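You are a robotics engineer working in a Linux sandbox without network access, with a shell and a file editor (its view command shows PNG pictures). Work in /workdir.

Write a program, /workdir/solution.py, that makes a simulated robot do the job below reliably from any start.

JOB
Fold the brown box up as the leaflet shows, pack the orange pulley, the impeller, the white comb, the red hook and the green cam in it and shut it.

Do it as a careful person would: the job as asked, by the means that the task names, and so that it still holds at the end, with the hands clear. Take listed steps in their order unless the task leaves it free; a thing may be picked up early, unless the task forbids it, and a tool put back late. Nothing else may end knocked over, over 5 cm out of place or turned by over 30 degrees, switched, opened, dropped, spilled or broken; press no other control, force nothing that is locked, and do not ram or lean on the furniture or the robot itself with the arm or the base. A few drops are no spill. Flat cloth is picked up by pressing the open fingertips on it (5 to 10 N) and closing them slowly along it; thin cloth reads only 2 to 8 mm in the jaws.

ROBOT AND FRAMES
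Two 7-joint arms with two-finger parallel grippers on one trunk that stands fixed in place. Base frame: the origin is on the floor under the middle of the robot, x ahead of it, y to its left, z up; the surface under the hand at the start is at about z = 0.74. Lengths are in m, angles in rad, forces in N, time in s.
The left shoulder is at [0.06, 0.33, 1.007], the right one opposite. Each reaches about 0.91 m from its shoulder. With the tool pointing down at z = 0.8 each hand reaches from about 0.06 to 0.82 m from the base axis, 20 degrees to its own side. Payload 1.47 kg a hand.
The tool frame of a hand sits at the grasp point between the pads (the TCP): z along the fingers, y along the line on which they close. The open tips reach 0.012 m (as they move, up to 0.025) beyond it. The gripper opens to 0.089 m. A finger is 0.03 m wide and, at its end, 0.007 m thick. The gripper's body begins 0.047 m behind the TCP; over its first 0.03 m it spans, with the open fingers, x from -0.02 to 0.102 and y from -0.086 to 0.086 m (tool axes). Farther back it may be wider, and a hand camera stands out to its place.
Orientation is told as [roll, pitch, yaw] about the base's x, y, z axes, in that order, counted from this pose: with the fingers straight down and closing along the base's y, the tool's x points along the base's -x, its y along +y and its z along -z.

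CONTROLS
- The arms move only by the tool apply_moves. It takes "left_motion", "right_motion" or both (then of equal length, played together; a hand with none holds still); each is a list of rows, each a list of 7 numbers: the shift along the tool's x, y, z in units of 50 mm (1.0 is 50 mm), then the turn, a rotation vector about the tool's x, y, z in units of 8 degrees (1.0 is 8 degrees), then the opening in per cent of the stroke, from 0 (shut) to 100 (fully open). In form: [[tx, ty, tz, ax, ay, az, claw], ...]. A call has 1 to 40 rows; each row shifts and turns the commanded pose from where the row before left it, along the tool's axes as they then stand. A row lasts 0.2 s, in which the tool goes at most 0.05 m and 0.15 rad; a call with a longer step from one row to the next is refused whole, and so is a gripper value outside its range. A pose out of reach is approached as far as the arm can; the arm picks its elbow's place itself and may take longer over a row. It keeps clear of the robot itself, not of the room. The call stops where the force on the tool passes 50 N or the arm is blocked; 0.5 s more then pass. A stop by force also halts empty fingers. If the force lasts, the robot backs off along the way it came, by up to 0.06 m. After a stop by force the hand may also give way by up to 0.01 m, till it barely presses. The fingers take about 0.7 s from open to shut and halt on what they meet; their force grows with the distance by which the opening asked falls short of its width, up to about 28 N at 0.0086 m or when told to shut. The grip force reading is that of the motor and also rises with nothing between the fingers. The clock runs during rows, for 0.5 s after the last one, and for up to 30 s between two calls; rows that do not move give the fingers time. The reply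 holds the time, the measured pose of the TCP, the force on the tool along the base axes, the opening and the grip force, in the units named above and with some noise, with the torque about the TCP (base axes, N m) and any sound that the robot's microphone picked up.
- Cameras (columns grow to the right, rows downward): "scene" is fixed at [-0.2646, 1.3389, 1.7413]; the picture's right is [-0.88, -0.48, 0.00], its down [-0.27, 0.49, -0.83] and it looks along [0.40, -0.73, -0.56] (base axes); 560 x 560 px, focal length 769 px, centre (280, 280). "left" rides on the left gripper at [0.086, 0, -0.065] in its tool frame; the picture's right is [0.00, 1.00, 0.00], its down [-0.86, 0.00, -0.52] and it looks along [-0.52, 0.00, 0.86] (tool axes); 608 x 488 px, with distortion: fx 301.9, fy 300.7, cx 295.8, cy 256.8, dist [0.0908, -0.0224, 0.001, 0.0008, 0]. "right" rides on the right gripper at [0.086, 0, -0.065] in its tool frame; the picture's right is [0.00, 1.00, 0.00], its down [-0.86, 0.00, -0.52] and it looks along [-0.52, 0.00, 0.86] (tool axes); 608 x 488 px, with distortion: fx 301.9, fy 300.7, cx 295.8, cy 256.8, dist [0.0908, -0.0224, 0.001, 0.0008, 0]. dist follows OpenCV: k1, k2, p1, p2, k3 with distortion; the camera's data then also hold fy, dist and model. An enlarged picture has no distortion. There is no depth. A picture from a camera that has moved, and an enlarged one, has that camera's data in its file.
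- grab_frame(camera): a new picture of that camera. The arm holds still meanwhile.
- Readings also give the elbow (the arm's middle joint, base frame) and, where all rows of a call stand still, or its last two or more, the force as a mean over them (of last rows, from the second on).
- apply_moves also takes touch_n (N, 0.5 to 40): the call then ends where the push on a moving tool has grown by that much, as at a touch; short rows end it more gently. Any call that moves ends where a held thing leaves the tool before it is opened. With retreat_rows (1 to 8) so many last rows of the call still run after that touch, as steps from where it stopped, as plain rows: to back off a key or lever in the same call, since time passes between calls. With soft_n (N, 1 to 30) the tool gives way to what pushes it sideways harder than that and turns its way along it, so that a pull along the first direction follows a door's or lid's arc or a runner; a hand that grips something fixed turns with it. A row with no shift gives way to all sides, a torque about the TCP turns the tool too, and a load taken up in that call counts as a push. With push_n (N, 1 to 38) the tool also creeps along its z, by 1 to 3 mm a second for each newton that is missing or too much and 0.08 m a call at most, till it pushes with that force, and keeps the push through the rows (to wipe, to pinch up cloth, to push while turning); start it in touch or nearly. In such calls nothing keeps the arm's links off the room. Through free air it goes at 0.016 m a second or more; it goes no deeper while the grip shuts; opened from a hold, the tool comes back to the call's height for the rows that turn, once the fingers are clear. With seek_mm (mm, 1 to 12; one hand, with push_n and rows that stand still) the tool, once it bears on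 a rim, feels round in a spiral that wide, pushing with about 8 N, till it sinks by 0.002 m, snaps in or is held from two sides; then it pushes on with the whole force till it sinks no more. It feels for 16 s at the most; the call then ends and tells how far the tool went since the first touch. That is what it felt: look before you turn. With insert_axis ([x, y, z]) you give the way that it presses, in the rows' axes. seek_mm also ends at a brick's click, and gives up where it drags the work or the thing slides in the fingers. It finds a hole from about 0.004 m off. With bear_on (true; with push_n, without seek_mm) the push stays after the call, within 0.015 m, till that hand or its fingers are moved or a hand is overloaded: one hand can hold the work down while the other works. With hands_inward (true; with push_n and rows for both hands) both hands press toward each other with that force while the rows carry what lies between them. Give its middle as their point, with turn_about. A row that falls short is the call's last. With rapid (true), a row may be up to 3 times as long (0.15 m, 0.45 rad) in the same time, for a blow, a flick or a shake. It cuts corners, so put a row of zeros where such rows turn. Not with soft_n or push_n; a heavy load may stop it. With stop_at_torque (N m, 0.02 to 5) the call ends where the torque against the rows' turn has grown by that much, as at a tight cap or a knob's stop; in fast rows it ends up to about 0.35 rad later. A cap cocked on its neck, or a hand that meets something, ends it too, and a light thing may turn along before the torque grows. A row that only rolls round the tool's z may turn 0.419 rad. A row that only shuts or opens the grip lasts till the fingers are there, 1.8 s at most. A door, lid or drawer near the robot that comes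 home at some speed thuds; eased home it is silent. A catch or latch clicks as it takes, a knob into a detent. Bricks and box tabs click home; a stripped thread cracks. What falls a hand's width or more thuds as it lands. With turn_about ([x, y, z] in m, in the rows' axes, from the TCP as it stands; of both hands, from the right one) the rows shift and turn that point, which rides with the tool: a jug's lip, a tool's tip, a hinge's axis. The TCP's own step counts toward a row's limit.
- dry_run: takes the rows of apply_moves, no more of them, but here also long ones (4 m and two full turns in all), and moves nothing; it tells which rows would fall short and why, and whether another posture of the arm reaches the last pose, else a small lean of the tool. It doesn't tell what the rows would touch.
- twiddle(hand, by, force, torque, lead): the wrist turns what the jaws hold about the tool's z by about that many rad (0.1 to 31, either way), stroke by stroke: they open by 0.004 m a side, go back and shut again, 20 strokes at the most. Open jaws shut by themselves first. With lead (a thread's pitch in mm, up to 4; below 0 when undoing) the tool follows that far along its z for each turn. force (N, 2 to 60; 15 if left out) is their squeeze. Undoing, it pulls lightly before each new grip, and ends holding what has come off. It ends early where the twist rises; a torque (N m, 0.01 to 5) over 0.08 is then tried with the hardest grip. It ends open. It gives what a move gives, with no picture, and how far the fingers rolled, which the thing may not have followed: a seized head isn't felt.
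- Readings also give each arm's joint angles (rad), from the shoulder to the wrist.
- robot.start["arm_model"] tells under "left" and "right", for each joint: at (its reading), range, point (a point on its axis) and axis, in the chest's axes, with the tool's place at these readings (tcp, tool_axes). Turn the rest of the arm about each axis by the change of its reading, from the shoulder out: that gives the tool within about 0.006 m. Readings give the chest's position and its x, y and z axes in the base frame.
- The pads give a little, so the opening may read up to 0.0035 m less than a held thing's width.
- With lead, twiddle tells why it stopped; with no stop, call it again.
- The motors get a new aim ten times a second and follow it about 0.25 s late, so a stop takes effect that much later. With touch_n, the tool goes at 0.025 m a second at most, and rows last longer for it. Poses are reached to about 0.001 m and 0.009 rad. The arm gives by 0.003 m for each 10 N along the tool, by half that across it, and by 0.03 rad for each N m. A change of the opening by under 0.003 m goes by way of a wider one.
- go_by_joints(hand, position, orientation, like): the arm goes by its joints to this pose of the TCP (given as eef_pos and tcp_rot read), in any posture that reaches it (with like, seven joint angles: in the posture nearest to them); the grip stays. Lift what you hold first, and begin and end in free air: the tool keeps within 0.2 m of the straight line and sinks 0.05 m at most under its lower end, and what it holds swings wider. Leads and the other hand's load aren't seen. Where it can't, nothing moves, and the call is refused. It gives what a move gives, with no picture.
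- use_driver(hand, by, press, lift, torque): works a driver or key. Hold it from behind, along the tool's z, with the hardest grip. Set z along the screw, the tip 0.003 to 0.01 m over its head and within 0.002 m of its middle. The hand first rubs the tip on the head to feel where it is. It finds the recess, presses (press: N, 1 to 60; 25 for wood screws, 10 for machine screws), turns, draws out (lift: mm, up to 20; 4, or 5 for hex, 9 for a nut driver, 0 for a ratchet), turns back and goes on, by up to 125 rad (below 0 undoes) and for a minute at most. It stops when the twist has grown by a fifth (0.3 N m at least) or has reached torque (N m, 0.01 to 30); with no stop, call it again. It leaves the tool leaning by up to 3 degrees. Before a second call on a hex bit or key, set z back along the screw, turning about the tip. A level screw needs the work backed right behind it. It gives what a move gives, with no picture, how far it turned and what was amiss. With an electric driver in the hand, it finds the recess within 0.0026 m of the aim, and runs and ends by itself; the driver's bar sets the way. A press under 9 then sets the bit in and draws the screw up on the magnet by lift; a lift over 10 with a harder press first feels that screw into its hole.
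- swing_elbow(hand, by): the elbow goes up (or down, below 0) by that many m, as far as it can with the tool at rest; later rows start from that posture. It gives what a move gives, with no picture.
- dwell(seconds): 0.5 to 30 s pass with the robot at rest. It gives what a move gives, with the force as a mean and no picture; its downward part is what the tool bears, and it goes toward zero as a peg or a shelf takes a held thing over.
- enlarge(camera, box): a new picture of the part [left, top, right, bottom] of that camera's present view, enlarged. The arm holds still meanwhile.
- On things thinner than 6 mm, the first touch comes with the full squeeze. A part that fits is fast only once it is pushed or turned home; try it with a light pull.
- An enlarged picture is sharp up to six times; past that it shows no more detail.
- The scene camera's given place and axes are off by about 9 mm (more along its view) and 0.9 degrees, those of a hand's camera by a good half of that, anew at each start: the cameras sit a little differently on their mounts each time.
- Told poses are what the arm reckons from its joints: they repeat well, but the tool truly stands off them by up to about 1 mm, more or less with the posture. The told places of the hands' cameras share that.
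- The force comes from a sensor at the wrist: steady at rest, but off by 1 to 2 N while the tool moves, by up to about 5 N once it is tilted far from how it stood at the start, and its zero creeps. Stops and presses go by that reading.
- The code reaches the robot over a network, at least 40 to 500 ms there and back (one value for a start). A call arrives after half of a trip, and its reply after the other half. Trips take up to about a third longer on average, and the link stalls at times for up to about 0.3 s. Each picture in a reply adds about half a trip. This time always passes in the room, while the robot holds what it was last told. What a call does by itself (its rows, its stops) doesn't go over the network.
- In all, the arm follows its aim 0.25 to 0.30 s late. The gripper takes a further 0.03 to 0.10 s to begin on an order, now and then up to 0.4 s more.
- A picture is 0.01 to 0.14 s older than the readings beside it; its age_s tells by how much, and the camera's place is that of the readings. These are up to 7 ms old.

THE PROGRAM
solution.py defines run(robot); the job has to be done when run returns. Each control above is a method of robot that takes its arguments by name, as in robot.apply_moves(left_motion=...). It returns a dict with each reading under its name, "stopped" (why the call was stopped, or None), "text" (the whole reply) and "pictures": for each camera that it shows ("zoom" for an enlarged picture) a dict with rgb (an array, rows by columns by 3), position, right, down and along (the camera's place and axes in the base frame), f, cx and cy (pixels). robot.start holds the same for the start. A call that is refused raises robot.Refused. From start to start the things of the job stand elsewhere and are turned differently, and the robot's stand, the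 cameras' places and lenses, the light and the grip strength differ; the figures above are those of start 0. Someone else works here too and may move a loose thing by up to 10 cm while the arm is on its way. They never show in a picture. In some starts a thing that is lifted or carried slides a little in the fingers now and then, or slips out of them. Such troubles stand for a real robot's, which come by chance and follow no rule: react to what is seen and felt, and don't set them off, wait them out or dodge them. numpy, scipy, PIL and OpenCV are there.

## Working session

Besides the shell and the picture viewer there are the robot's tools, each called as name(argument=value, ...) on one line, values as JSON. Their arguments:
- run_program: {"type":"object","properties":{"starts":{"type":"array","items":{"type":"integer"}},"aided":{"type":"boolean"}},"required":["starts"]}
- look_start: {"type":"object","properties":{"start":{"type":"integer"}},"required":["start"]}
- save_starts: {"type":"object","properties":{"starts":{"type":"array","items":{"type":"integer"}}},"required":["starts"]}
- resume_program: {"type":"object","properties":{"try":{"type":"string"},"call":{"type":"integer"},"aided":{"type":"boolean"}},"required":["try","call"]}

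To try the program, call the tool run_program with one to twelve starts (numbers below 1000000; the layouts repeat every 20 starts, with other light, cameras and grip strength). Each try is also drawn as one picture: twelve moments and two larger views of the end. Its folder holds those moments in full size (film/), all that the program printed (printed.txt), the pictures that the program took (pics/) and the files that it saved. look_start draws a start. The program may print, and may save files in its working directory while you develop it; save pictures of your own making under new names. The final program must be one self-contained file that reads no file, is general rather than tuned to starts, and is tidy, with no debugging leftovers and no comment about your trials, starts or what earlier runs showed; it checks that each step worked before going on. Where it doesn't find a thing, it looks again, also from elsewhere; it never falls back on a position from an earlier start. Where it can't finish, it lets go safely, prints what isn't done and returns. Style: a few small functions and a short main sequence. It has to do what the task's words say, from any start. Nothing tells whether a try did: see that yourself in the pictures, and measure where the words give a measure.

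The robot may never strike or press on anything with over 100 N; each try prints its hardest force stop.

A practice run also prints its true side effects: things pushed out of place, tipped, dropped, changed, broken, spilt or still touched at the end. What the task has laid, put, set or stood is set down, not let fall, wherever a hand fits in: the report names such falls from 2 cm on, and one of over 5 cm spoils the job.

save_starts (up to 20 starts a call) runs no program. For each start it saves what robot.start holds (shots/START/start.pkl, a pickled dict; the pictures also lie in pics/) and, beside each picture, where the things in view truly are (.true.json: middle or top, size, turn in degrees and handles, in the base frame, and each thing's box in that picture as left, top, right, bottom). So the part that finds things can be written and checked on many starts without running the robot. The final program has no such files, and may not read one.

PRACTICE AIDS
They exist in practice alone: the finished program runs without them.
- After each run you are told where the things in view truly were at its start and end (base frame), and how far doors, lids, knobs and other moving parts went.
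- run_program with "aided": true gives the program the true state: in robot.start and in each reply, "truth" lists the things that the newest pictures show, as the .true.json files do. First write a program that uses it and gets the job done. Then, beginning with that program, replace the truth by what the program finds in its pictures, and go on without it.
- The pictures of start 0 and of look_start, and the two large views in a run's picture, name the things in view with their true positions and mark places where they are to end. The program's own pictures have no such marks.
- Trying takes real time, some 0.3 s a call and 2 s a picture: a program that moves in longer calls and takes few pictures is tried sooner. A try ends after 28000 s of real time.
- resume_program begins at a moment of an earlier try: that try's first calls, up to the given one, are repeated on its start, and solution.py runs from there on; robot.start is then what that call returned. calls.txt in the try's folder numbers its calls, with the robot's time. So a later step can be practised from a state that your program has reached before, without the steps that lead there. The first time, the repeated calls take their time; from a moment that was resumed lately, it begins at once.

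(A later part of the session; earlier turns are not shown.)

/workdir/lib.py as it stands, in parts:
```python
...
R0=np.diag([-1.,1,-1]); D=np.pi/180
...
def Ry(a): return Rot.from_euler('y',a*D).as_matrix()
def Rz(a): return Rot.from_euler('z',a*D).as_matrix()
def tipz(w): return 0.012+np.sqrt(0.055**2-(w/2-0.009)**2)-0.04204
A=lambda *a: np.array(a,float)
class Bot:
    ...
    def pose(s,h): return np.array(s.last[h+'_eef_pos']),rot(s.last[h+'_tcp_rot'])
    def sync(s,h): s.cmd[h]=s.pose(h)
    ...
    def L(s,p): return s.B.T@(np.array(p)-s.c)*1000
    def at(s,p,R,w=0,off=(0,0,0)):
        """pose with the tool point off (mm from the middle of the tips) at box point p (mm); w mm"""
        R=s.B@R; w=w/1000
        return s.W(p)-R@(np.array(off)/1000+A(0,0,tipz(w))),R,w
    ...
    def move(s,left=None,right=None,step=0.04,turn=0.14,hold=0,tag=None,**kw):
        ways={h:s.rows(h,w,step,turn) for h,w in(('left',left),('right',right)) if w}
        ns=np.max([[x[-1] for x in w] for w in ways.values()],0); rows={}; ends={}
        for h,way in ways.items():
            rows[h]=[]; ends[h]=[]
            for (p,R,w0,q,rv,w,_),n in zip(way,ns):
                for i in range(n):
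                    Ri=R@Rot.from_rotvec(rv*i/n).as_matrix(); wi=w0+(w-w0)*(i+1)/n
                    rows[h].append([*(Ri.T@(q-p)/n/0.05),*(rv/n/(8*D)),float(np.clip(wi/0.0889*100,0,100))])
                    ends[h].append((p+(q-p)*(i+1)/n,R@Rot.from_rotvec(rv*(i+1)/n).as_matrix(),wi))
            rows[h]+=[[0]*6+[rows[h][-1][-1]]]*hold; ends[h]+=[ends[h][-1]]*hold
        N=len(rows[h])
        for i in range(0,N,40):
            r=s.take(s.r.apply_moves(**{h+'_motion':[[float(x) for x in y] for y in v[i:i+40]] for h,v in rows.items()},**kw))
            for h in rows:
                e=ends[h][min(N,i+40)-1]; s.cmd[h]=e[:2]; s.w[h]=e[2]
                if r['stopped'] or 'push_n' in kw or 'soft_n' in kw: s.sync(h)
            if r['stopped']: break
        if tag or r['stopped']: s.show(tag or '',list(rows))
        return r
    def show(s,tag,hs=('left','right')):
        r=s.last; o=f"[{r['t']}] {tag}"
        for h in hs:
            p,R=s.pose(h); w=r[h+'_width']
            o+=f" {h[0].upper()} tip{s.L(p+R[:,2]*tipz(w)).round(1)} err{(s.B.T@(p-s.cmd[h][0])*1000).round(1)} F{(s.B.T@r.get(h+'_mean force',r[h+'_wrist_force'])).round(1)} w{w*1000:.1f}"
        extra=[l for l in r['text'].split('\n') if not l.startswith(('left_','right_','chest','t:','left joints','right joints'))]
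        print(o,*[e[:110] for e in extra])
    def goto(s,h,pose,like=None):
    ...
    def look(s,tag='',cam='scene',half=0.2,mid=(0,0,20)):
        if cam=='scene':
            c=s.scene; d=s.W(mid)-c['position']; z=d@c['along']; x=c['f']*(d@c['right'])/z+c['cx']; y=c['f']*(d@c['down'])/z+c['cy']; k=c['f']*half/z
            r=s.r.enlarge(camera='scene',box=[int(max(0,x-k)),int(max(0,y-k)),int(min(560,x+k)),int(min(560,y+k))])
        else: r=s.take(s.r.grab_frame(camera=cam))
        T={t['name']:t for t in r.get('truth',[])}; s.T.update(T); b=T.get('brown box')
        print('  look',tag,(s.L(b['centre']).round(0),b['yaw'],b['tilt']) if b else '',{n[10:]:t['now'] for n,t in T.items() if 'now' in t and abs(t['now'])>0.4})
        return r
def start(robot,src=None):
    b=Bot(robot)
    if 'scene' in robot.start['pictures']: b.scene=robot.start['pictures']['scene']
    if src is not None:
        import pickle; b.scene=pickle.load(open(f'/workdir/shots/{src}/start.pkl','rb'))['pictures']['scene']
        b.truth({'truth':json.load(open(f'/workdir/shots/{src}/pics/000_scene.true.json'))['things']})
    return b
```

run_program(starts=[2], aided=true)

```text
start 2: the program ran to its end; ended at 77 s after 52 calls; force stops 0; side effects: order box is still touched; picture: runs/008_start2/film.png
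truly, at the start (base frame, m): brown box middle [0.393, 0.109, 0.741], turned -2.0 degrees; orange pulley middle [0.243, -0.071, 0.748], turned 82.0 degrees; brown box inside top [0.393, 0.111, 0.743], turned -2.0 degrees; impeller middle [0.341, -0.149, 0.748], turned -36.0 degrees; white comb middle [0.573, -0.081, 0.748], turned 126.0 degrees; red hook middle [0.26, -0.201, 0.748], turned 37.0 degrees; green cam middle [0.546, -0.144, 0.748], turned -4.0 degrees; brown box right side middle [0.506, 0.106, 0.741], turned to -0.0 degrees (shut 90.0, open 0.0); brown box right front ear middle [0.503, -0.001, 0.741], turned to -0.0 degrees (shut 90.0, open 0.0); brown box front wall middle [0.39, 0.001, 0.741], turned to -0.0 degrees (shut 90.0, open 0.0); brown box right back ear middle [0.509, 0.214, 0.741], turned to 0.0 degrees (shut 90.0, open 0.0); brown box back wall middle [0.396, 0.218, 0.741], turned to -0.0 degrees (shut 90.0, open 0.0); brown box wall top middle [0.389, -0.029, 0.741], turned to -0.0 degrees (shut 90.0, open 0.0); brown box inner wall middle [0.388, -0.058, 0.741], turned to -0.0 degrees (shut 90.0, open 0.0); brown box left side middle [0.28, 0.113, 0.741], turned to -0.0 degrees (shut 90.0, open 0.0); brown box left front ear middle [0.277, 0.005, 0.741], turned to -0.0 degrees (shut 90.0, open 0.0)
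truly, at the end (base frame, m): brown box middle [0.396, 0.113, 0.741], turned -2.0 degrees; orange pulley middle [0.243, -0.071, 0.748], turned 82.0 degrees; brown box inside top [0.397, 0.114, 0.743], turned -2.0 degrees; impeller middle [0.341, -0.149, 0.748], turned -36.0 degrees; white comb middle [0.573, -0.081, 0.748], turned 126.0 degrees; red hook middle [0.26, -0.201, 0.748], turned 37.0 degrees; green cam middle [0.546, -0.144, 0.748], turned -4.0 degrees; brown box left side middle [0.283, 0.116, 0.742], turned to 0.0 degrees (shut 90.0, open 0.0); brown box right side middle [0.51, 0.109, 0.741], turned to 0.1 degrees (shut 90.0, open 0.0); brown box right front ear middle [0.506, 0.002, 0.742], turned to 0.0 degrees (shut 90.0, open 0.0); brown box front wall middle [0.393, 0.004, 0.742], turned to 0.0 degrees (shut 90.0, open 0.0); brown box left back ear middle [0.286, 0.223, 0.742], turned to 0.0 degrees (shut 90.0, open 0.0); brown box left front ear middle [0.281, 0.008, 0.742], turned to 0.0 degrees (shut 90.0, open 0.0); brown box wall top middle [0.393, -0.026, 0.742], turned to -0.0 degrees (shut 90.0, open 0.0); brown box right back ear middle [0.512, 0.217, 0.742], turned to 0.0 degrees (shut 90.0, open 0.0); brown box inner wall middle [0.392, -0.055, 0.742], turned to -0.0 degrees (shut 90.0, open 0.0)
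truly, parts that move: brown box right side turns from 90 (shut) to 0 (open) degrees: -0 at the start, -0 to 0.1 on the way, 0.1 at the end; brown box right front ear turns from 90 (shut) to 0 (open) degrees: -0 at the start, -0 to -0 on the way, 0 at the end; brown box front wall turns from 90 (shut) to 0 (open) degrees: -0 at the start, -0 to -0 on the way, 0 at the end; brown box right back ear turns from 90 (shut) to 0 (open) degrees: 0 at the start, 0 to 0 on the way, 0 at the end; brown box back wall turns from 90 (shut) to 0 (open) degrees: -0 at the start, -0 to -0 on the way, 0 at the end; brown box wall top turns from 90 (shut) to 0 (open) degrees: -0 at the start, -0 to -0 on the way, -0 at the end; brown box inner wall turns from 90 (shut) to 0 (open) degrees: -0 at the start, -0 to -0 on the way, -0 at the end; brown box left side turns from 90 (shut) to 0 (open) degrees: -0 at the start, -0 to 7.4 on the way, 0 at the end
flat z0 0.54 (-141.0 0.9|-0.0 0.0)(-141.0 0.9|-0.0 0.0)(-139.9 1.0|-0.0 -0.1)(-138.8 1.1|-0.1 0.1)(-138.8 1.1|-0.0 0.1)(-137.8 1.4|-0.4 0.1)(-137.5 0.7|-1.6 1.1)(-137.4 0.8|-2.6 0.7)(-137.2 0.7|-4.4 1.7)
  up (-137.1 1.4|-4.3 0.0)(-137.2 2.0|-3.9 -0.4)(-137.0 4.1|-3.3 -0.7)(-136.7 5.4|-3.7 -1.1)(-136.2 7.6|-3.3 -1.5)(-134.3 11.8|-0.0 0.1)(-133.4 15.0|-0.0 0.2)(-132.7 19.2|0.1 0.1)
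  look  (array([3., 3., 1.]), -2.0, 0) {}
  look  (array([3., 3., 1.]), -2.0, 0) {}
corner z0 0.45 (-140.8 0.5|0.0 -0.1)(-139.9 0.8|0.1 -0.1)(-139.9 0.9|0.0 -0.1)(-138.8 0.9|-0.0 -0.1)(-137.5 1.1|-0.1 0.1)(-137.6 1.1|-0.1 0.0)(-136.5 1.0|-0.7 0.1)(-136.5 1.0|-2.4 0.2)(-136.4 1.0|-2.6 0.2)(-136.2 0.9|-3.9 1.2)(-136.2 1.0|-5.3 2.6)
  up (-136.1 1.2|-4.8 0.1)(-135.6 2.3|-3.9 -0.2)(-135.7 3.7|-3.1 -0.7)(-135.5 5.7|-3.4 -1.2)(-135.0 8.2|-3.2 -1.6)(-132.2 12.2|0.0 -0.2)(-131.8 15.4|-0.0 -0.1)(-130.5 19.1|0.0 -0.2)
  look  (array([3., 3., 1.]), -2.0, 0) {}
  look  (array([3., 4., 1.]), -2.0, 0) {}
```

```bash
cd /workdir
cat > solution.py <<'E'
import sys; sys.path.insert(0,'/workdir')
from lib import *
def run(robot):
    b=start(robot)
    RL=R0; RR=Ry(20)@Rz(-90)@R0
    b.move(left=[b.at((-130,0,120),R0,0)],right=[b.at((40,-40,150),RR,0)])
    b.move(left=[b.at((-165,0,8),R0,0)],right=[b.at((40,0,8),RR,0)],hold=1)
    b.move(right=[b.at((40,0,0),RR,0)],step=0.002,touch_n=3)
    b.move(right=[(*b.cmd['right'],0)],hold=8,push_n=25,bear_on=True,insert_axis=(b.cmd['right'][1].T@A(0,0,-1)).tolist(),tag='hold')
    b.move(left=[b.at((-163,0,-3),RL,0)],step=0.001,touch_n=2)
    p,Q=b.cmd['left']; z0=b.L(p+Q[:,2]*tipz(0))[2]
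    b.move(left=[b.at((-148,0,z0),RL,0)],step=0.001,touch_n=4,tag='edge')
    ax=(b.cmd['left'][1].T@b.B@A(1,0,0)).tolist()
    b.move(left=[(*b.cmd['left'],0)],hold=5,push_n=10,insert_axis=ax,tag='push')
    for a in range(7):
        p,R=b.cmd['left']
        b.move(left=[(p+A(0,0,0.004),R,0)],step=0.002,hold=2,push_n=10 if a<3 else 7,insert_axis=ax,tag=f'a{a}')
        if a%2==0: b.look()
    b.show('end')
E
```

```text
(no output)
```

run_program(starts=[2], aided=true)

```text
start 2: the program ran to its end; ended at 25 s after 18 calls; force stops 0; side effects: order box is still touched; picture: runs/009_start2/film.png
truly, at the start (base frame, m): brown box middle [0.393, 0.109, 0.741], turned -2.0 degrees; orange pulley middle [0.243, -0.071, 0.748], turned 82.0 degrees; brown box inside top [0.393, 0.111, 0.743], turned -2.0 degrees; impeller middle [0.341, -0.149, 0.748], turned -36.0 degrees; white comb middle [0.573, -0.081, 0.748], turned 126.0 degrees; red hook middle [0.26, -0.201, 0.748], turned 37.0 degrees; green cam middle [0.546, -0.144, 0.748], turned -4.0 degrees; brown box right side middle [0.506, 0.106, 0.741], turned to -0.0 degrees (shut 90.0, open 0.0); brown box right front ear middle [0.503, -0.001, 0.741], turned to -0.0 degrees (shut 90.0, open 0.0); brown box front wall middle [0.39, 0.001, 0.741], turned to -0.0 degrees (shut 90.0, open 0.0); brown box right back ear middle [0.509, 0.214, 0.741], turned to 0.0 degrees (shut 90.0, open 0.0); brown box back wall middle [0.396, 0.218, 0.741], turned to -0.0 degrees (shut 90.0, open 0.0); brown box wall top middle [0.389, -0.029, 0.741], turned to -0.0 degrees (shut 90.0, open 0.0); brown box inner wall middle [0.388, -0.058, 0.741], turned to -0.0 degrees (shut 90.0, open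 0.0); brown box left side middle [0.28, 0.113, 0.741], turned to -0.0 degrees (shut 90.0, open 0.0); brown box left front ear middle [0.277, 0.005, 0.741], turned to -0.0 degrees (shut 90.0, open 0.0)
truly, at the end (base frame, m): brown box middle [0.399, 0.112, 0.741], turned -2.0 degrees; orange pulley middle [0.243, -0.071, 0.748], turned 82.0 degrees; brown box inside top [0.399, 0.114, 0.743], turned -2.0 degrees; impeller middle [0.341, -0.149, 0.748], turned -36.0 degrees; white comb middle [0.573, -0.081, 0.748], turned 126.0 degrees; red hook middle [0.26, -0.201, 0.748], turned 37.0 degrees; green cam middle [0.546, -0.144, 0.748], turned -4.0 degrees; brown box left side middle [0.286, 0.116, 0.741], turned to 0.0 degrees (shut 90.0, open 0.0); brown box right side middle [0.512, 0.109, 0.742], turned to 0.1 degrees (shut 90.0, open 0.0); brown box left front ear middle [0.283, 0.008, 0.742], turned to 0.0 degrees (shut 90.0, open 0.0); brown box front wall middle [0.395, 0.004, 0.742], turned to 0.0 degrees (shut 90.0, open 0.0); brown box back wall middle [0.402, 0.22, 0.741], turned to 0.1 degrees (shut 90.0, open 0.0); brown box right front ear middle [0.508, 0.001, 0.742], turned to 0.0 degrees (shut 90.0, open 0.0); brown box right back ear middle [0.515, 0.216, 0.742], turned to 0.1 degrees (shut 90.0, open 0.0); brown box wall top middle [0.395, -0.026, 0.742], turned to -0.0 degrees (shut 90.0, open 0.0); brown box inner wall middle [0.394, -0.055, 0.742], turned to -0.0 degrees (shut 90.0, open 0.0)
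truly, parts that move: brown box right side turns from 90 (shut) to 0 (open) degrees: -0 at the start, -0 to 0.1 on the way, 0.1 at the end; brown box right front ear turns from 90 (shut) to 0 (open) degrees: -0 at the start, -0 to -0 on the way, 0 at the end; brown box front wall turns from 90 (shut) to 0 (open) degrees: -0 at the start, -0 to 0.1 on the way, 0 at the end; brown box right back ear turns from 90 (shut) to 0 (open) degrees: 0 at the start, 0 to 0.1 on the way, 0.1 at the end; brown box back wall turns from 90 (shut) to 0 (open) degrees: -0 at the start, -0 to 0.1 on the way, 0.1 at the end; brown box wall top turns from 90 (shut) to 0 (open) degrees: -0 at the start, -0 to -0 on the way, -0 at the end; brown box inner wall turns from 90 (shut) to 0 (open) degrees: -0 at the start, -0 to -0 on the way, -0 at the end; brown box left side turns from 90 (shut) to 0 (open) degrees: -0 at the start, -0 to 10 on the way, 0 at the end
[6.1]  R tip[39.2 -0.5  5.2] err[0. 0. 0.] F[-0.2 -0.4  0.7] w0.0 stopped in row 4 (right hand): the force on the tool changed by as much as was asked; the commanded pose now l
[8.5] hold R tip[41.   1.1  3.8] err[0. 0. 0.] F[-5.7 -6.6 21.6] w0.0
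[11.4]  L tip[-163.5   -0.8    0.5] err[0. 0. 0.] F[-0.   0.2  0.1] w0.0 stopped in row 11 (left hand): the force on the tool changed by as much as was asked; the commanded pose now l
[13.0] edge L tip[-160.5   -0.6    0.4] err[0. 0. 0.] F[ 0.  -0.1  0.3] w0.0 stopped in row 5 (left hand): the force on the tool changed by as much as was asked; the commanded pose now li
[14.8] push L tip[-150.2    0.7    0.2] err[0. 0. 0.] F[-5.7 -0.6  2.6] w0.0
[16.2] a0 L tip[-149.5    1.3    2.3] err[0. 0. 0.] F[-8.5 -0.8 -0.2] w0.0
  look  (array([5., 3., 1.]), -2.0, 0) {'left side': 2.2}
[17.8] a1 L tip[-148.4    1.6    5.6] err[0. 0. 0.] F[-9.3 -0.3 -0.6] w0.0
[19.2] a2 L tip[-148.     1.7    9.5] err[0. 0. 0.] F[-9.1  0.5 -1.6] w0.0
  look  (array([6., 3., 1.]), -2.0, 0) {'left side': 10.0}
[20.8] a3 L tip[-141.8   -0.3   16.1] err[0. 0. 0.] F[ 0.  -0.1  0.1] w0.0
[22.2] a4 L tip[-130.8   -0.9   20. ] err[0. 0. 0.] F[ 0.1 -0.   0.1] w0.0
  look  (array([6., 3., 1.]), -2.0, 0) {}
[23.7] a5 L tip[-118.9   -0.6   24.7] err[0. 0. 0.] F[-0.  -0.2  0. ] w0.0
[25.1] a6 L tip[-107.7   -0.3   28.1] err[0. 0. 0.] F[ 0.1 -0.1 -0. ] w0.0
  look  (array([6., 3., 1.]), -2.0, 0) {}
[25.1] end L tip[-107.7   -0.3   28.1] err[0. 0. 0.] F[ 0.1 -0.1 -0. ] w0.0 R tip[45.   2.7  3.7] err[3.8 1.4 0. ] F[ 0.4 -2.4 24.2] w0.0
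```

```bash
cd /workdir; cat runs/009_start2/calls.txt | head -9; cat > solution.py <<'E'
import sys; sys.path.insert(0,'/workdir')
from lib import *
def run(robot):
    b=start(robot,2)
    ax=(b.cmd['left'][1].T@b.B@A(1,0,0)).tolist()
    b.move(left=[(*b.cmd['left'],0)],hold=3,push_n=14,insert_axis=ax,tag='push')
    z=0
    for a in range(12):
        p,R=b.cmd['left']; du=np.sqrt(53**2-z*z)-np.sqrt(53**2-(z+3)**2); z+=3
        r=b.move(left=[(p+b.B@A(du/1000,0,0.003),R,0)],step=0.002,hold=2,push_n=14 if a<6 else 11,insert_axis=ax,tag=f'a{a}')
        b.look()
        if abs(r['left_mean force'][0])<1: break
    b.show('end')
E
```

```text
1 3.2 s apply_moves
2 4.8 s apply_moves
3 6.1 s apply_moves
4 8.5 s apply_moves
5 11.4 s apply_moves
6 13.0 s apply_moves
7 14.8 s apply_moves
8 16.2 s apply_moves
9 16.3 s enlarge
```

resume_program(try="runs/009_start2", call=7, aided=true)

```text
start 2: the program ran to its end; ended at 35 s after 25 calls; force stops 0; side effects: order box is still touched; order box left side is still touched; picture: runs/010_start2/film.png
truly, at the start (base frame, m): brown box middle [0.393, 0.109, 0.741], turned -2.0 degrees; orange pulley middle [0.243, -0.071, 0.748], turned 82.0 degrees; brown box inside top [0.393, 0.111, 0.743], turned -2.0 degrees; impeller middle [0.341, -0.149, 0.748], turned -36.0 degrees; white comb middle [0.573, -0.081, 0.748], turned 126.0 degrees; red hook middle [0.26, -0.201, 0.748], turned 37.0 degrees; green cam middle [0.546, -0.144, 0.748], turned -4.0 degrees; brown box right side middle [0.506, 0.106, 0.741], turned to -0.0 degrees (shut 90.0, open 0.0); brown box right front ear middle [0.503, -0.001, 0.741], turned to -0.0 degrees (shut 90.0, open 0.0); brown box front wall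 middle [0.39, 0.001, 0.741], turned to -0.0 degrees (shut 90.0, open 0.0); brown box right back ear middle [0.509, 0.214, 0.741], turned to 0.0 degrees (shut 90.0, open 0.0); brown box back wall middle [0.396, 0.218, 0.741], turned to -0.0 degrees (shut 90.0, open 0.0); brown box wall top middle [0.389, -0.029, 0.741], turned to -0.0 degrees (shut 90.0, open 0.0); brown box inner wall middle [0.388, -0.058, 0.741], turned to -0.0 degrees (shut 90.0, open 0.0); brown box left side middle [0.28, 0.113, 0.741], turned to -0.0 degrees (shut 90.0, open 0.0); brown box left front ear middle [0.277, 0.005, 0.741], turned to -0.0 degrees (shut 90.0, open 0.0)
truly, at the end (base frame, m): brown box middle [0.402, 0.112, 0.741], turned -2.0 degrees; orange pulley middle [0.243, -0.071, 0.748], turned 82.0 degrees; brown box inside top [0.402, 0.114, 0.743], turned -2.0 degrees; impeller middle [0.341, -0.149, 0.748], turned -36.0 degrees; white comb middle [0.573, -0.081, 0.748], turned 126.0 degrees; red hook middle [0.26, -0.201, 0.748], turned 37.0 degrees; green cam middle [0.546, -0.144, 0.748], turned -4.0 degrees; brown box left side middle [0.295, 0.116, 0.758], turned to 39.1 degrees (shut 90.0, open 0.0); brown box right side middle [0.516, 0.109, 0.742], turned to 0.1 degrees (shut 90.0, open 0.0); brown box left front ear middle [0.292, 0.009, 0.758], turned to 0.0 degrees (shut 90.0, open 0.0); brown box front wall middle [0.399, 0.004, 0.742], turned to 0.0 degrees (shut 90.0, open 0.0); brown box back wall middle [0.406, 0.221, 0.741], turned to 0.1 degrees (shut 90.0, open 0.0); brown box right front ear middle [0.512, 0.001, 0.742], turned to 0.0 degrees (shut 90.0, open 0.0); brown box right back ear middle [0.519, 0.216, 0.742], turned to 0.1 degrees (shut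 90.0, open 0.0); brown box wall top middle [0.398, -0.026, 0.742], turned to -0.0 degrees (shut 90.0, open 0.0); brown box inner wall middle [0.397, -0.055, 0.742], turned to -0.0 degrees (shut 90.0, open 0.0)
truly, parts that move: brown box right side turns from 90 (shut) to 0 (open) degrees: -0 at the start, -0 to 0.1 on the way, 0.1 at the end; brown box right front ear turns from 90 (shut) to 0 (open) degrees: -0 at the start, -0 to -0 on the way, 0 at the end; brown box front wall turns from 90 (shut) to 0 (open) degrees: -0 at the start, -0 to 0.1 on the way, 0 at the end; brown box right back ear turns from 90 (shut) to 0 (open) degrees: 0 at the start, 0 to 0.1 on the way, 0.1 at the end; brown box back wall turns from 90 (shut) to 0 (open) degrees: -0 at the start, -0 to 0.1 on the way, 0.1 at the end; brown box wall top turns from 90 (shut) to 0 (open) degrees: -0 at the start, -0 to -0 on the way, -0 at the end; brown box inner wall turns from 90 (shut) to 0 (open) degrees: -0 at the start, -0 to -0 on the way, -0 at the end; brown box left side turns from 90 (shut) to 0 (open) degrees: -0 at the start, -0 to 39.1 on the way, 39.1 at the end
[16.2] push L tip[-148.5    1.     0.2] err[0. 0. 0.] F[-12.4  -0.6   5.5] w0.0
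[17.6] a0 L tip[-147.9    1.6    0.4] err[0. 0. 0.] F[-11.5  -0.6   0.2] w0.0
  look  (array([6., 3., 1.]), -2.0, 0) {}
[19.2] a1 L tip[-146.4    2.     3.6] err[0. 0. 0.] F[-12.7   0.   -0.2] w0.0
  look  (array([8., 3., 1.]), -2.0, 0) {'left side': 3.3}
[20.8] a2 L tip[-145.3    2.4    5.6] err[0. 0. 0.] F[-13.4  -0.7  -0.6] w0.0
  look  (array([9., 4., 1.]), -2.0, 0) {'left side': 5.9}
[22.4] a3 L tip[-144.7    2.5    8.7] err[0. 0. 0.] F[-13.7  -0.3  -0.5] w0.0
  look  (array([9., 4., 1.]), -2.0, 0) {'left side': 8.9}
[23.9] a4 L tip[-144.     2.8   12.1] err[0. 0. 0.] F[-14.   -0.4  -0.9] w0.0
  look  (array([9., 4., 1.]), -2.0, 0) {'left side': 12.7}
[25.5] a5 L tip[-143.     2.8   14.9] err[0. 0. 0.] F[-13.5  -0.8  -0.7] w0.0
  look  (array([9., 4., 1.]), -2.0, 0) {'left side': 15.9}
[27.0] a6 L tip[-142.1    2.7   18. ] err[0. 0. 0.] F[-10.4   1.6  -1.1] w0.0
  look  (array([9., 4., 1.]), -2.0, 0) {'left side': 19.5}
[28.6] a7 L tip[-140.9    2.7   21.1] err[0. 0. 0.] F[-10.5   1.7  -0.4] w0.0
  look  (array([9., 4., 1.]), -2.0, 0) {'left side': 23.0}
[30.1] a8 L tip[-139.3    2.5   24.7] err[0. 0. 0.] F[-10.6   1.6   0.3] w0.0
  look  (array([9., 4., 1.]), -2.0, 0) {'left side': 27.2}
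[31.7] a9 L tip[-137.4    2.5   28.2] err[0. 0. 0.] F[-9.5  2.   0.7] w0.0
  look  (array([9., 4., 1.]), -2.0, 0) {'left side': 31.3}
[33.2] a10 L tip[-135.1    2.2   31.6] err[0. 0. 0.] F[-9.6  2.1  1.8] w0.0
  look  (array([9., 4., 1.]), -2.0, 0) {'left side': 35.2}
[34.8] a11 L tip[-133.     2.2   34.5] err[0. 0. 0.] F[-9.6  2.6  2.7] w0.0
  look  (array([9., 3., 1.]), -2.0, 0) {'left side': 39.1}
[34.8] end L tip[-133.     2.2   34.5] err[0. 0. 0.] F[-9.6  2.6  2.7] w0.0 R tip[48.4  2.9  3.8] err[4.9 0.5 0.1] F[ 5.2 -0.1 23.2] w0.0
```

```bash
cd /workdir; tail -3 runs/010_start2/calls.txt; cat > solution.py <<'E'
import sys; sys.path.insert(0,'/workdir')
from lib import *
def run(robot):
    b=start(robot,2); b.c=A(0.402,0.112,0.74)
    b.move(left=[b.at((-165,0,25),R0,0)],step=0.004,hold=2,tag='release'); b.look()
    b.move(left=[b.at((-165,0,10),R0,0),b.at((-140,0,12),R0,0),b.at((-120,0,25),R0,0),b.at((-103,0,35),R0,0)],step=0.005,hold=2,tag='90'); b.look()
    b.move(left=[b.at((-135,0,35),R0,0)],step=0.005,hold=2,tag='release'); b.look()
    robot.dwell(seconds=10); b.look()
    for a in (105,115,125):
        u=-86.5-16.5+35*np.tan((a-90)*D)
        b.move(left=[b.at((u,0,36.5),R0,0)],step=0.005,hold=2,tag=str(a)); b.look()
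        b.move(left=[b.at((-125,0,35),R0,0)],step=0.005,hold=2,tag='release'); b.look()
    robot.dwell(seconds=30); b.look()
    b.show('end')
E
```

```text
30 33.3 s enlarge
31 34.8 s apply_moves
32 34.9 s enlarge
```

resume_program(try="runs/010_start2", call=31, aided=true)

```text
start 2: the program ran to its end; ended at 101 s after 22 calls; force stops 1, the hardest at 50 N; side effects: order box is still touched; picture: runs/011_start2/film.png
truly, at the start (base frame, m): brown box middle [0.393, 0.109, 0.741], turned -2.0 degrees; orange pulley middle [0.243, -0.071, 0.748], turned 82.0 degrees; brown box inside top [0.393, 0.111, 0.743], turned -2.0 degrees; impeller middle [0.341, -0.149, 0.748], turned -36.0 degrees; white comb middle [0.573, -0.081, 0.748], turned 126.0 degrees; red hook middle [0.26, -0.201, 0.748], turned 37.0 degrees; green cam middle [0.546, -0.144, 0.748], turned -4.0 degrees; brown box right side middle [0.506, 0.106, 0.741], turned to -0.0 degrees (shut 90.0, open 0.0); brown box right front ear middle [0.503, -0.001, 0.741], turned to -0.0 degrees (shut 90.0, open 0.0); brown box front wall middle [0.39, 0.001, 0.741], turned to -0.0 degrees (shut 90.0, open 0.0); brown box right back ear middle [0.509, 0.214, 0.741], turned to 0.0 degrees (shut 90.0, open 0.0); brown box back wall middle [0.396, 0.218, 0.741], turned to -0.0 degrees (shut 90.0, open 0.0); brown box wall top middle [0.389, -0.029, 0.741], turned to -0.0 degrees (shut 90.0, open 0.0); brown box inner wall middle [0.388, -0.058, 0.741], turned to -0.0 degrees (shut 90.0, open 0.0); brown box left side middle [0.28, 0.113, 0.741], turned to -0.0 degrees (shut 90.0, open 0.0); brown box left front ear middle [0.277, 0.005, 0.741], turned to -0.0 degrees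 (shut 90.0, open 0.0)
truly, at the end (base frame, m): brown box middle [0.41, 0.113, 0.741], turned -2.0 degrees; orange pulley middle [0.243, -0.071, 0.748], turned 82.0 degrees; brown box inside top [0.41, 0.115, 0.743], turned -2.0 degrees; impeller middle [0.341, -0.149, 0.748], turned -36.0 degrees; white comb middle [0.573, -0.081, 0.748], turned 126.0 degrees; red hook middle [0.26, -0.201, 0.748], turned 37.0 degrees; green cam middle [0.546, -0.144, 0.748], turned -4.0 degrees; brown box left side middle [0.297, 0.117, 0.748], turned to 14.1 degrees (shut 90.0, open 0.0); brown box right side middle [0.523, 0.109, 0.742], turned to 0.2 degrees (shut 90.0, open 0.0); brown box front wall middle [0.406, 0.005, 0.742], turned to 0.3 degrees (shut 90.0, open 0.0); brown box back wall middle [0.414, 0.221, 0.741], turned to 0.0 degrees (shut 90.0, open 0.0); brown box left front ear middle [0.294, 0.01, 0.748], turned to 0.0 degrees (shut 90.0, open 0.0); brown box left back ear middle [0.301, 0.225, 0.748], turned to 0.1 degrees (shut 90.0, open 0.0); brown box right front ear middle [0.519, 0.002, 0.742], turned to 0.2 degrees (shut 90.0, open 0.0); brown box right back ear middle [0.526, 0.217, 0.742], turned to 0.2 degrees (shut 90.0, open 0.0); brown box wall top middle [0.405, -0.025, 0.742], turned to -0.0 degrees (shut 90.0, open 0.0)
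truly, parts that move: brown box right side turns from 90 (shut) to 0 (open) degrees: -0 at the start, -0 to 0.2 on the way, 0.2 at the end; brown box right front ear turns from 90 (shut) to 0 (open) degrees: -0 at the start, -0 to 0.2 on the way, 0.2 at the end; brown box front wall turns from 90 (shut) to 0 (open) degrees: -0 at the start, -0 to 0.4 on the way, 0.3 at the end; brown box right back ear turns from 90 (shut) to 0 (open) degrees: 0 at the start, 0 to 0.2 on the way, 0.2 at the end; brown box back wall turns from 90 (shut) to 0 (open) degrees: -0 at the start, -0 to 0.1 on the way, 0 at the end; brown box wall top turns from 90 (shut) to 0 (open) degrees: -0 at the start, -0 to -0 on the way, -0 at the end; brown box inner wall turns from 90 (shut) to 0 (open) degrees: -0 at the start, -0 to -0 on the way, -0 at the end; brown box left side turns from 90 (shut) to 0 (open) degrees: -0 at the start, -0 to 39.1 on the way, 14.1 at the end
[37.2] release L tip[-159.7   -2.5   26.2] err[ 5.1 -2.3  1.2] F[ 0.  -0.   0.1] w0.0
  look  (array([0., 0., 1.]), -2.0, 0) {'left side': 14.8}
[39.6] 90 L tip[-150.    -0.6   10.5] err[0. 0. 0.] F[0.1 0.1 0.1] w0.0 stops so far: 1, the hardest at 50 N stopped in row 9 (right hand): the force on the tool passed its limit at 50 N (the readings are from after the
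  look  (array([8., 1., 1.]), -2.0, 0) {'left side': 14.1}
[42.0] release L tip[-135.1   -0.2   34.5] err[-0.2 -0.2 -0.5] F[0.  0.1 0. ] w0.0 stops so far: 1, the hardest at 50 N
  look  (array([8., 1., 1.]), -2.0, 0) {'left side': 14.1}
  look  (array([8., 1., 1.]), -2.0, 0) {'left side': 14.1}
[55.7] 105 L tip[-94.1   0.1  36.4] err[-0.5  0.  -0.1] F[ 0.   0.  -0.2] w0.0 stops so far: 1, the hardest at 50 N
  look  (array([8., 1., 1.]), -2.0, 0) {'left side': 14.1}
[58.3] release L tip[-125.3   -0.2   35.3] err[-0.4 -0.3  0.3] F[ 0.   0.1 -0.2] w0.0 stops so far: 1, the hardest at 50 N
  look  (array([8., 1., 1.]), -2.0, 0) {'left side': 14.1}
[61.0] 115 L tip[-87.4  -0.2  36.7] err[-0.8 -0.3  0.2] F[-0.   0.1 -0.1] w0.0 stops so far: 1, the hardest at 50 N
  look  (array([8., 1., 1.]), -2.0, 0) {'left side': 14.1}
[63.8] release L tip[-125.2   -0.5   34.8] err[-0.3 -0.6 -0.2] F[0.  0.1 0. ] w0.0 stops so far: 1, the hardest at 50 N
  look  (array([8., 1., 1.]), -2.0, 0) {'left side': 14.1}
[67.0] 125 L tip[-78.4  -0.3  36. ] err[ 0.1 -0.3 -0.5] F[-0.1  0.  -0. ] w0.0 stops so far: 1, the hardest at 50 N
  look  (array([8., 1., 1.]), -2.0, 0) {'left side': 14.1}
[70.1] release L tip[-125.8    0.1   35.6] err[-0.9  0.   0.6] F[-0.  0.  0.] w0.0 stops so far: 1, the hardest at 50 N
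  look  (array([8., 1., 1.]), -2.0, 0) {'left side': 14.1}
  look  (array([8., 1., 1.]), -2.0, 0) {'left side': 14.1}
[70.1] end L tip[-125.8    0.1   35.6] err[-0.9  0.   0.6] F[-0.  0.  0.] w0.0 R tip[41.2  0.1  4.7] err[1.5 0.4 1. ] F[-0.5 -0.5  2.9] w0.0 stops so far: 1, the hardest at 50 N
```

```bash
cd /workdir
python3 - <<'E'
import re
s=open('/workdir/lib.py').read()
s=s.replace("""        if tag or r['stopped']: s.show(tag or '',list(rows))
""","""        if tag or r['stopped']: s.show(tag or '',list(rows))
        for h in rows:
            if np.linalg.norm(r[h+'_wrist_force'])<1.2 and np.linalg.norm(s.pose(h)[0]-s.cmd[h][0])>0.0016: s.sync(h)
""")
s=s.replace("if not l.startswith(('left_'","if not l.startswith(('stops so far','left_'")
s=s.replace("print(o,*[e[:110] for e in extra])","print(o,*[e[:70].replace('the force on the tool changed by as','TOUCH') for e in extra])")
open('/workdir/lib.py','w').write(s)
E
cat > solution.py <<'E'
import sys; sys.path.insert(0,'/workdir')
from lib import *
def run(robot):
    b=start(robot,2); b.c=A(0.402,0.112,0.74)
    b.cmd['left']=(b.cmd['left'][0]+b.B@A(5.1,-2.3,1.2)/1000,b.B@R0)
    b.move(left=[b.at((-122,0,40),R0,0),b.at((-112,0,40),R0,0),b.at((-103,0,36),R0,0)],step=0.004,hold=2,tag='90'); b.look()
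    b.move(left=[b.at((-135,0,35),R0,0)],step=0.005,hold=2,tag='release'); b.look()
    robot.dwell(seconds=10); b.look()
    for a in (105,115,125):
        u=-86.5-16.5+32*np.tan((a-90)*D)+2
        b.move(left=[b.at((u,0,33.5),R0,0)],step=0.005,hold=2,tag=str(a)); b.look()
        b.move(left=[b.at((-125,0,35),R0,0)],step=0.005,hold=2,tag='release'); b.look()
    robot.dwell(seconds=30); b.look()
    b.show('end')
E
```

```text
(no output)
```

resume_program(try="runs/010_start2", call=31, aided=true)

```text
start 2: the program ran to its end; ended at 99 s after 20 calls; force stops 0; side effects: order box is still touched; picture: runs/012_start2/film.png
truly, at the start (base frame, m): brown box middle [0.393, 0.109, 0.741], turned -2.0 degrees; orange pulley middle [0.243, -0.071, 0.748], turned 82.0 degrees; brown box inside top [0.393, 0.111, 0.743], turned -2.0 degrees; impeller middle [0.341, -0.149, 0.748], turned -36.0 degrees; white comb middle [0.573, -0.081, 0.748], turned 126.0 degrees; red hook middle [0.26, -0.201, 0.748], turned 37.0 degrees; green cam middle [0.546, -0.144, 0.748], turned -4.0 degrees; brown box right side middle [0.506, 0.106, 0.741], turned to -0.0 degrees (shut 90.0, open 0.0); brown box right front ear middle [0.503, -0.001, 0.741], turned to -0.0 degrees (shut 90.0, open 0.0); brown box front wall middle [0.39, 0.001, 0.741], turned to -0.0 degrees (shut 90.0, open 0.0); brown box right back ear middle [0.509, 0.214, 0.741], turned to 0.0 degrees (shut 90.0, open 0.0); brown box back wall middle [0.396, 0.218, 0.741], turned to -0.0 degrees (shut 90.0, open 0.0); brown box wall top middle [0.389, -0.029, 0.741], turned to -0.0 degrees (shut 90.0, open 0.0); brown box inner wall middle [0.388, -0.058, 0.741], turned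 to -0.0 degrees (shut 90.0, open 0.0); brown box left side middle [0.28, 0.113, 0.741], turned to -0.0 degrees (shut 90.0, open 0.0); brown box left front ear middle [0.277, 0.005, 0.741], turned to -0.0 degrees (shut 90.0, open 0.0)
truly, at the end (base frame, m): brown box middle [0.402, 0.112, 0.741], turned -2.0 degrees; orange pulley middle [0.243, -0.071, 0.748], turned 82.0 degrees; brown box inside top [0.402, 0.114, 0.743], turned -2.0 degrees; impeller middle [0.341, -0.149, 0.748], turned -36.0 degrees; white comb middle [0.573, -0.081, 0.748], turned 126.0 degrees; red hook middle [0.26, -0.201, 0.748], turned 37.0 degrees; green cam middle [0.546, -0.144, 0.748], turned -4.0 degrees; brown box left side middle [0.305, 0.115, 0.766], turned to 67.2 degrees (shut 90.0, open 0.0); brown box right side middle [0.515, 0.109, 0.742], turned to 0.1 degrees (shut 90.0, open 0.0); brown box left back ear middle [0.308, 0.222, 0.766], turned to 0.1 degrees (shut 90.0, open 0.0); brown box left front ear middle [0.302, 0.007, 0.766], turned to 0.0 degrees (shut 90.0, open 0.0); brown box front wall middle [0.399, 0.004, 0.742], turned to 0.0 degrees (shut 90.0, open 0.0); brown box back wall middle [0.405, 0.22, 0.742], turned to 0.2 degrees (shut 90.0, open 0.0); brown box right front ear middle [0.512, 0.002, 0.742], turned to 0.0 degrees (shut 90.0, open 0.0); brown box right back ear middle [0.518, 0.216, 0.742], turned to 0.1 degrees (shut 90.0, open 0.0); brown box wall top middle [0.398, -0.026, 0.742], turned to -0.0 degrees (shut 90.0, open 0.0)
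truly, parts that move: brown box right side turns from 90 (shut) to 0 (open) degrees: -0 at the start, -0 to 0.1 on the way, 0.1 at the end; brown box right front ear turns from 90 (shut) to 0 (open) degrees: -0 at the start, -0 to -0 on the way, 0 at the end; brown box front wall turns from 90 (shut) to 0 (open) degrees: -0 at the start, -0 to -0 on the way, 0 at the end; brown box right back ear turns from 90 (shut) to 0 (open) degrees: 0 at the start, 0 to 0.1 on the way, 0.1 at the end; brown box back wall turns from 90 (shut) to 0 (open) degrees: -0 at the start, -0 to 0.2 on the way, 0.2 at the end; brown box wall top turns from 90 (shut) to 0 (open) degrees: -0 at the start, -0 to -0 on the way, -0 at the end; brown box inner wall turns from 90 (shut) to 0 (open) degrees: -0 at the start, -0 to -0 on the way, -0 at the end; brown box left side turns from 90 (shut) to 0 (open) degrees: -0 at the start, -0 to 124.8 on the way, 67.2 at the end
[37.8] 90 L tip[-95.4  -1.3  53. ] err[ 6.7 -1.2 17. ] F[-0.5  9.5 34. ] w0.0
  look  (array([0., 0., 1.]), -2.0, 0) {'left side': 95.8}
[40.4] release L tip[-137.4   -1.5   38.9] err[-2.5 -1.5  3.9] F[-10.6  -1.5  11.3] w0.0
  look  (array([0., 0., 1.]), -2.0, 0) {'left side': 46.0}
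  look  (array([1., 0., 1.]), -2.0, 0) {'left side': 45.8}
[54.1] 105 L tip[-81.9  -1.6  50.2] err[ 9.5 -1.4 16.7] F[ 6.9 10.8 28.7] w0.0
  look  (array([1., 0., 1.]), -2.0, 0) {'left side': 110.7}
[56.6] release L tip[-128.4   -1.9   45.8] err[-3.6 -1.9 10.8] F[-16.8   3.   27.2] w0.0
  look  (array([0., 0., 1.]), -2.0, 0) {'left side': 58.2}
[59.4] 115 L tip[-76.1  -1.9  47.7] err[ 9.  -1.7 14.2] F[ 8.6  6.7 23.4] w0.0
  look  (array([0., 0., 1.]), -2.0, 0) {'left side': 118.0}
[62.2] release L tip[-128.1   -2.2   46.1] err[-3.4 -2.2 11.1] F[-16.6   3.1  28.4] w0.0
  look  (array([0., 0., 1.]), -2.0, 0) {'left side': 58.8}
[65.3] 125 L tip[-70.9  -2.2  44.8] err[ 6.8 -2.  11.3] F[ 7.7  3.5 16.6] w0.0
  look  (array([0., 0., 1.]), -2.0, 0) {'left side': 124.8}
[68.5] release L tip[-126.4    0.2   35.4] err[-1.5  0.2  0.4] F[-0.2 -0.1 -0.1] w0.0
  look  (array([0., 0., 1.]), -2.0, 0) {'left side': 67.2}
  look  (array([0., 0., 1.]), -2.0, 0) {'left side': 67.2}
[68.5] end L tip[-126.4    0.2   35.4] err[-1.5  0.2  0.4] F[-0.2 -0.1 -0.1] w0.0 R tip[39.3 -0.6  3.7] err[-0.3 -0.2 -0.1] F[ 3.7 -2.5 26.2] w0.0
```

```bash
cd /workdir; cat > solution.py <<'E'
import sys; sys.path.insert(0,'/workdir')
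from lib import *
def run(robot):
    b=start(robot,2); b.c=A(0.402,0.112,0.74)
    b.cmd['left']=(b.cmd['left'][0]+b.B@A(5.1,-2.3,1.2)/1000,b.B@R0)
    arc=lambda a,r: b.at((-86.5-15-r*np.cos(a*D),0,1.5+r*np.sin(a*D)),R0,0)
    for a in (55,70,85):
        b.move(left=[arc(a-7,46),arc(a,46.5)],step=0.004,hold=2,tag=str(a)); b.look()
    b.move(left=[arc(85,62)],step=0.004,hold=2,tag='rel'); b.look()
    robot.dwell(seconds=10); b.look()
    b.move(left=[b.at((-145,0,60),R0,0),b.at((-145,0,30),R0,0)],step=0.02)
    for a in (90,105,115,125,140):
        u=-86.5-16.5+28.5*np.tan((a-90)*D)+2
        b.move(left=[b.at((u,0,30),R0,0)],step=0.008,hold=2,tag=str(a)); b.look()
        b.move(left=[b.at((-135,0,30),R0,0)],step=0.01,hold=2,tag='release'); b.look()
    robot.dwell(seconds=30); b.look()
    b.show('end')
E
```

```text
(no output)
```

resume_program(try="runs/010_start2", call=31, aided=true)

```text
start 2: the program ran to its end; ended at 109 s after 33 calls; force stops 0; side effects: order box is still touched; picture: runs/013_start2/film.png
truly, at the start (base frame, m): brown box middle [0.393, 0.109, 0.741], turned -2.0 degrees; orange pulley middle [0.243, -0.071, 0.748], turned 82.0 degrees; brown box inside top [0.393, 0.111, 0.743], turned -2.0 degrees; impeller middle [0.341, -0.149, 0.748], turned -36.0 degrees; white comb middle [0.573, -0.081, 0.748], turned 126.0 degrees; red hook middle [0.26, -0.201, 0.748], turned 37.0 degrees; green cam middle [0.546, -0.144, 0.748], turned -4.0 degrees; brown box right side middle [0.506, 0.106, 0.741], turned to -0.0 degrees (shut 90.0, open 0.0); brown box right front ear middle [0.503, -0.001, 0.741], turned to -0.0 degrees (shut 90.0, open 0.0); brown box front wall middle [0.39, 0.001, 0.741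], turned to -0.0 degrees (shut 90.0, open 0.0); brown box right back ear middle [0.509, 0.214, 0.741], turned to 0.0 degrees (shut 90.0, open 0.0); brown box back wall middle [0.396, 0.218, 0.741], turned to -0.0 degrees (shut 90.0, open 0.0); brown box wall top middle [0.389, -0.029, 0.741], turned to -0.0 degrees (shut 90.0, open 0.0); brown box inner wall middle [0.388, -0.058, 0.741], turned to -0.0 degrees (shut 90.0, open 0.0); brown box left side middle [0.28, 0.113, 0.741], turned to -0.0 degrees (shut 90.0, open 0.0); brown box left front ear middle [0.277, 0.005, 0.741], turned to -0.0 degrees (shut 90.0, open 0.0)
truly, at the end (base frame, m): brown box middle [0.402, 0.113, 0.741], turned -2.0 degrees; orange pulley middle [0.243, -0.071, 0.748], turned 82.0 degrees; brown box inside top [0.402, 0.114, 0.743], turned -2.0 degrees; impeller middle [0.341, -0.149, 0.748], turned -36.0 degrees; white comb middle [0.573, -0.081, 0.748], turned 126.0 degrees; red hook middle [0.26, -0.201, 0.748], turned 37.0 degrees; green cam middle [0.546, -0.144, 0.748], turned -4.0 degrees; brown box left side middle [0.307, 0.116, 0.767], turned to 72.2 degrees (shut 90.0, open 0.0); brown box right side middle [0.515, 0.109, 0.742], turned to 0.1 degrees (shut 90.0, open 0.0); brown box left back ear middle [0.311, 0.223, 0.767], turned to -0.8 degrees (shut 90.0, open 0.0); brown box left front ear middle [0.303, 0.008, 0.767], turned to -0.8 degrees (shut 90.0, open 0.0); brown box front wall middle [0.398, 0.005, 0.741], turned to 0.0 degrees (shut 90.0, open 0.0); brown box back wall middle [0.406, 0.221, 0.741], turned to 0.1 degrees (shut 90.0, open 0.0); brown box right front ear middle [0.511, 0.002, 0.742], turned to 0.0 degrees (shut 90.0, open 0.0); brown box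 right back ear middle [0.519, 0.216, 0.742], turned to 0.1 degrees (shut 90.0, open 0.0); brown box wall top middle [0.397, -0.025, 0.742], turned to -0.0 degrees (shut 90.0, open 0.0)
truly, parts that move: brown box right side turns from 90 (shut) to 0 (open) degrees: -0 at the start, -0 to 0.1 on the way, 0.1 at the end; brown box right front ear turns from 90 (shut) to 0 (open) degrees: -0 at the start, -0 to -0 on the way, 0 at the end; brown box front wall turns from 90 (shut) to 0 (open) degrees: -0 at the start, -0 to -0 on the way, 0 at the end; brown box right back ear turns from 90 (shut) to 0 (open) degrees: 0 at the start, 0 to 0.1 on the way, 0.1 at the end; brown box back wall turns from 90 (shut) to 0 (open) degrees: -0 at the start, -0 to 0.1 on the way, 0.1 at the end; brown box wall top turns from 90 (shut) to 0 (open) degrees: -0 at the start, -0 to -0 on the way, -0 at the end; brown box inner wall turns from 90 (shut) to 0 (open) degrees: -0 at the start, -0 to -0 on the way, -0 at the end; brown box left side turns from 90 (shut) to 0 (open) degrees: -0 at the start, -0 to 138.5 on the way, 72.2 at the end
[36.6] 55 L tip[-131.7   -1.1   43.7] err[-3.6 -1.1  4.1] F[-13.3  -0.9  11.8] w0.0
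  look  (array([-0.,  1.,  1.]), -2.0, 0) {'left side': 53.8}
[38.6] 70 L tip[-119.1   -1.2   50.4] err[-1.9 -1.2  5.2] F[-8.4  0.9 12.7] w0.0
  look  (array([1., 1., 1.]), -2.0, 0) {'left side': 69.7}
[40.5] 85 L tip[-105.1   -1.1   54. ] err[ 0.1 -1.1  6.2] F[-4.1  0.9 11.4] w0.0
  look  (array([1., 1., 1.]), -2.0, 0) {'left side': 85.4}
[42.5] rel L tip[-107.1    0.7   64.1] err[-0.3  0.7  0.8] F[0. 0. 0.] w0.0
  look  (array([1., 1., 1.]), -2.0, 0) {'left side': 42.5}
  look  (array([-0.,  1.,  1.]), -2.0, 0) {'left side': 42.5}
[57.0] 90 L tip[-102.4    0.3   30.9] err[-1.5  0.3  0.9] F[-4.2 -0.5  1.6] w0.0
  look  (array([-0.,  1.,  1.]), -2.0, 0) {'left side': 89.9}
[59.0] release L tip[-135.1    0.2   30.7] err[-0.2  0.2  0.7] F[-0.5  0.1 -0.2] w0.0
  look  (array([-0.,  1.,  1.]), -2.0, 0) {'left side': 51.4}
[61.3] 105 L tip[-95.7   0.4  30.5] err[-2.4  0.4  0.5] F[-4.9 -1.3  0.9] w0.0
  look  (array([-0.,  1.,  1.]), -2.0, 0) {'left side': 103.1}
[63.5] release L tip[-135.     0.1   30.4] err[-0.1  0.1  0.4] F[-0.1 -0.   0.1] w0.0
  look  (array([-0.,  1.,  1.]), -2.0, 0) {'left side': 51.9}
[65.8] 115 L tip[-90.    1.3  29.4] err[-2.3  1.2 -0.6] F[-5.3 -0.1 -0.1] w0.0
  look  (array([-0.,  1.,  1.]), -2.0, 0) {'left side': 114.0}
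[68.0] release L tip[-135.1    0.3   30.6] err[-0.2  0.3  0.6] F[-0.   0.  -0.1] w0.0
  look  (array([-0.,  1.,  1.]), -2.0, 0) {'left side': 57.9}
[70.6] 125 L tip[-83.6   1.3  29.8] err[-2.5  1.2 -0.2] F[-4.6 -0.1  0.2] w0.0
  look  (array([-0.,  1.,  1.]), -2.0, 0) {'left side': 124.3}
[72.9] release L tip[-135.7    0.9   30.9] err[-0.8  0.9  0.9] F[-0.1  0.2 -0.2] w0.0
  look  (array([-0.,  1.,  1.]), -2.0, 0) {'left side': 64.0}
[75.9] 140 L tip[-70.6   0.8  30.1] err[-3.5  0.7  0.1] F[-9.2 -0.1  2.9] w0.0
  look  (array([-0.,  1.,  1.]), -2.0, 0) {'left side': 138.5, 'left back ear': -7.4, 'left front ear': -7.5}
[78.5] release L tip[-135.     0.7   30.3] err[-0.1  0.7  0.3] F[-0.2  0.1 -0.2] w0.0
  look  (array([-0.,  1.,  1.]), -2.0, 0) {'left side': 72.2, 'left back ear': -0.8, 'left front ear': -0.8}
  look  (array([-0.,  1.,  1.]), -2.0, 0) {'left side': 72.2, 'left back ear': -0.8, 'left front ear': -0.8}
[78.5] end L tip[-135.     0.7   30.3] err[-0.1  0.7  0.3] F[-0.2  0.1 -0.2] w0.0 R tip[39.2 -0.1  3.7] err[-0.4  0.3 -0.1] F[ 3.6 -2.  25.9] w0.0
```

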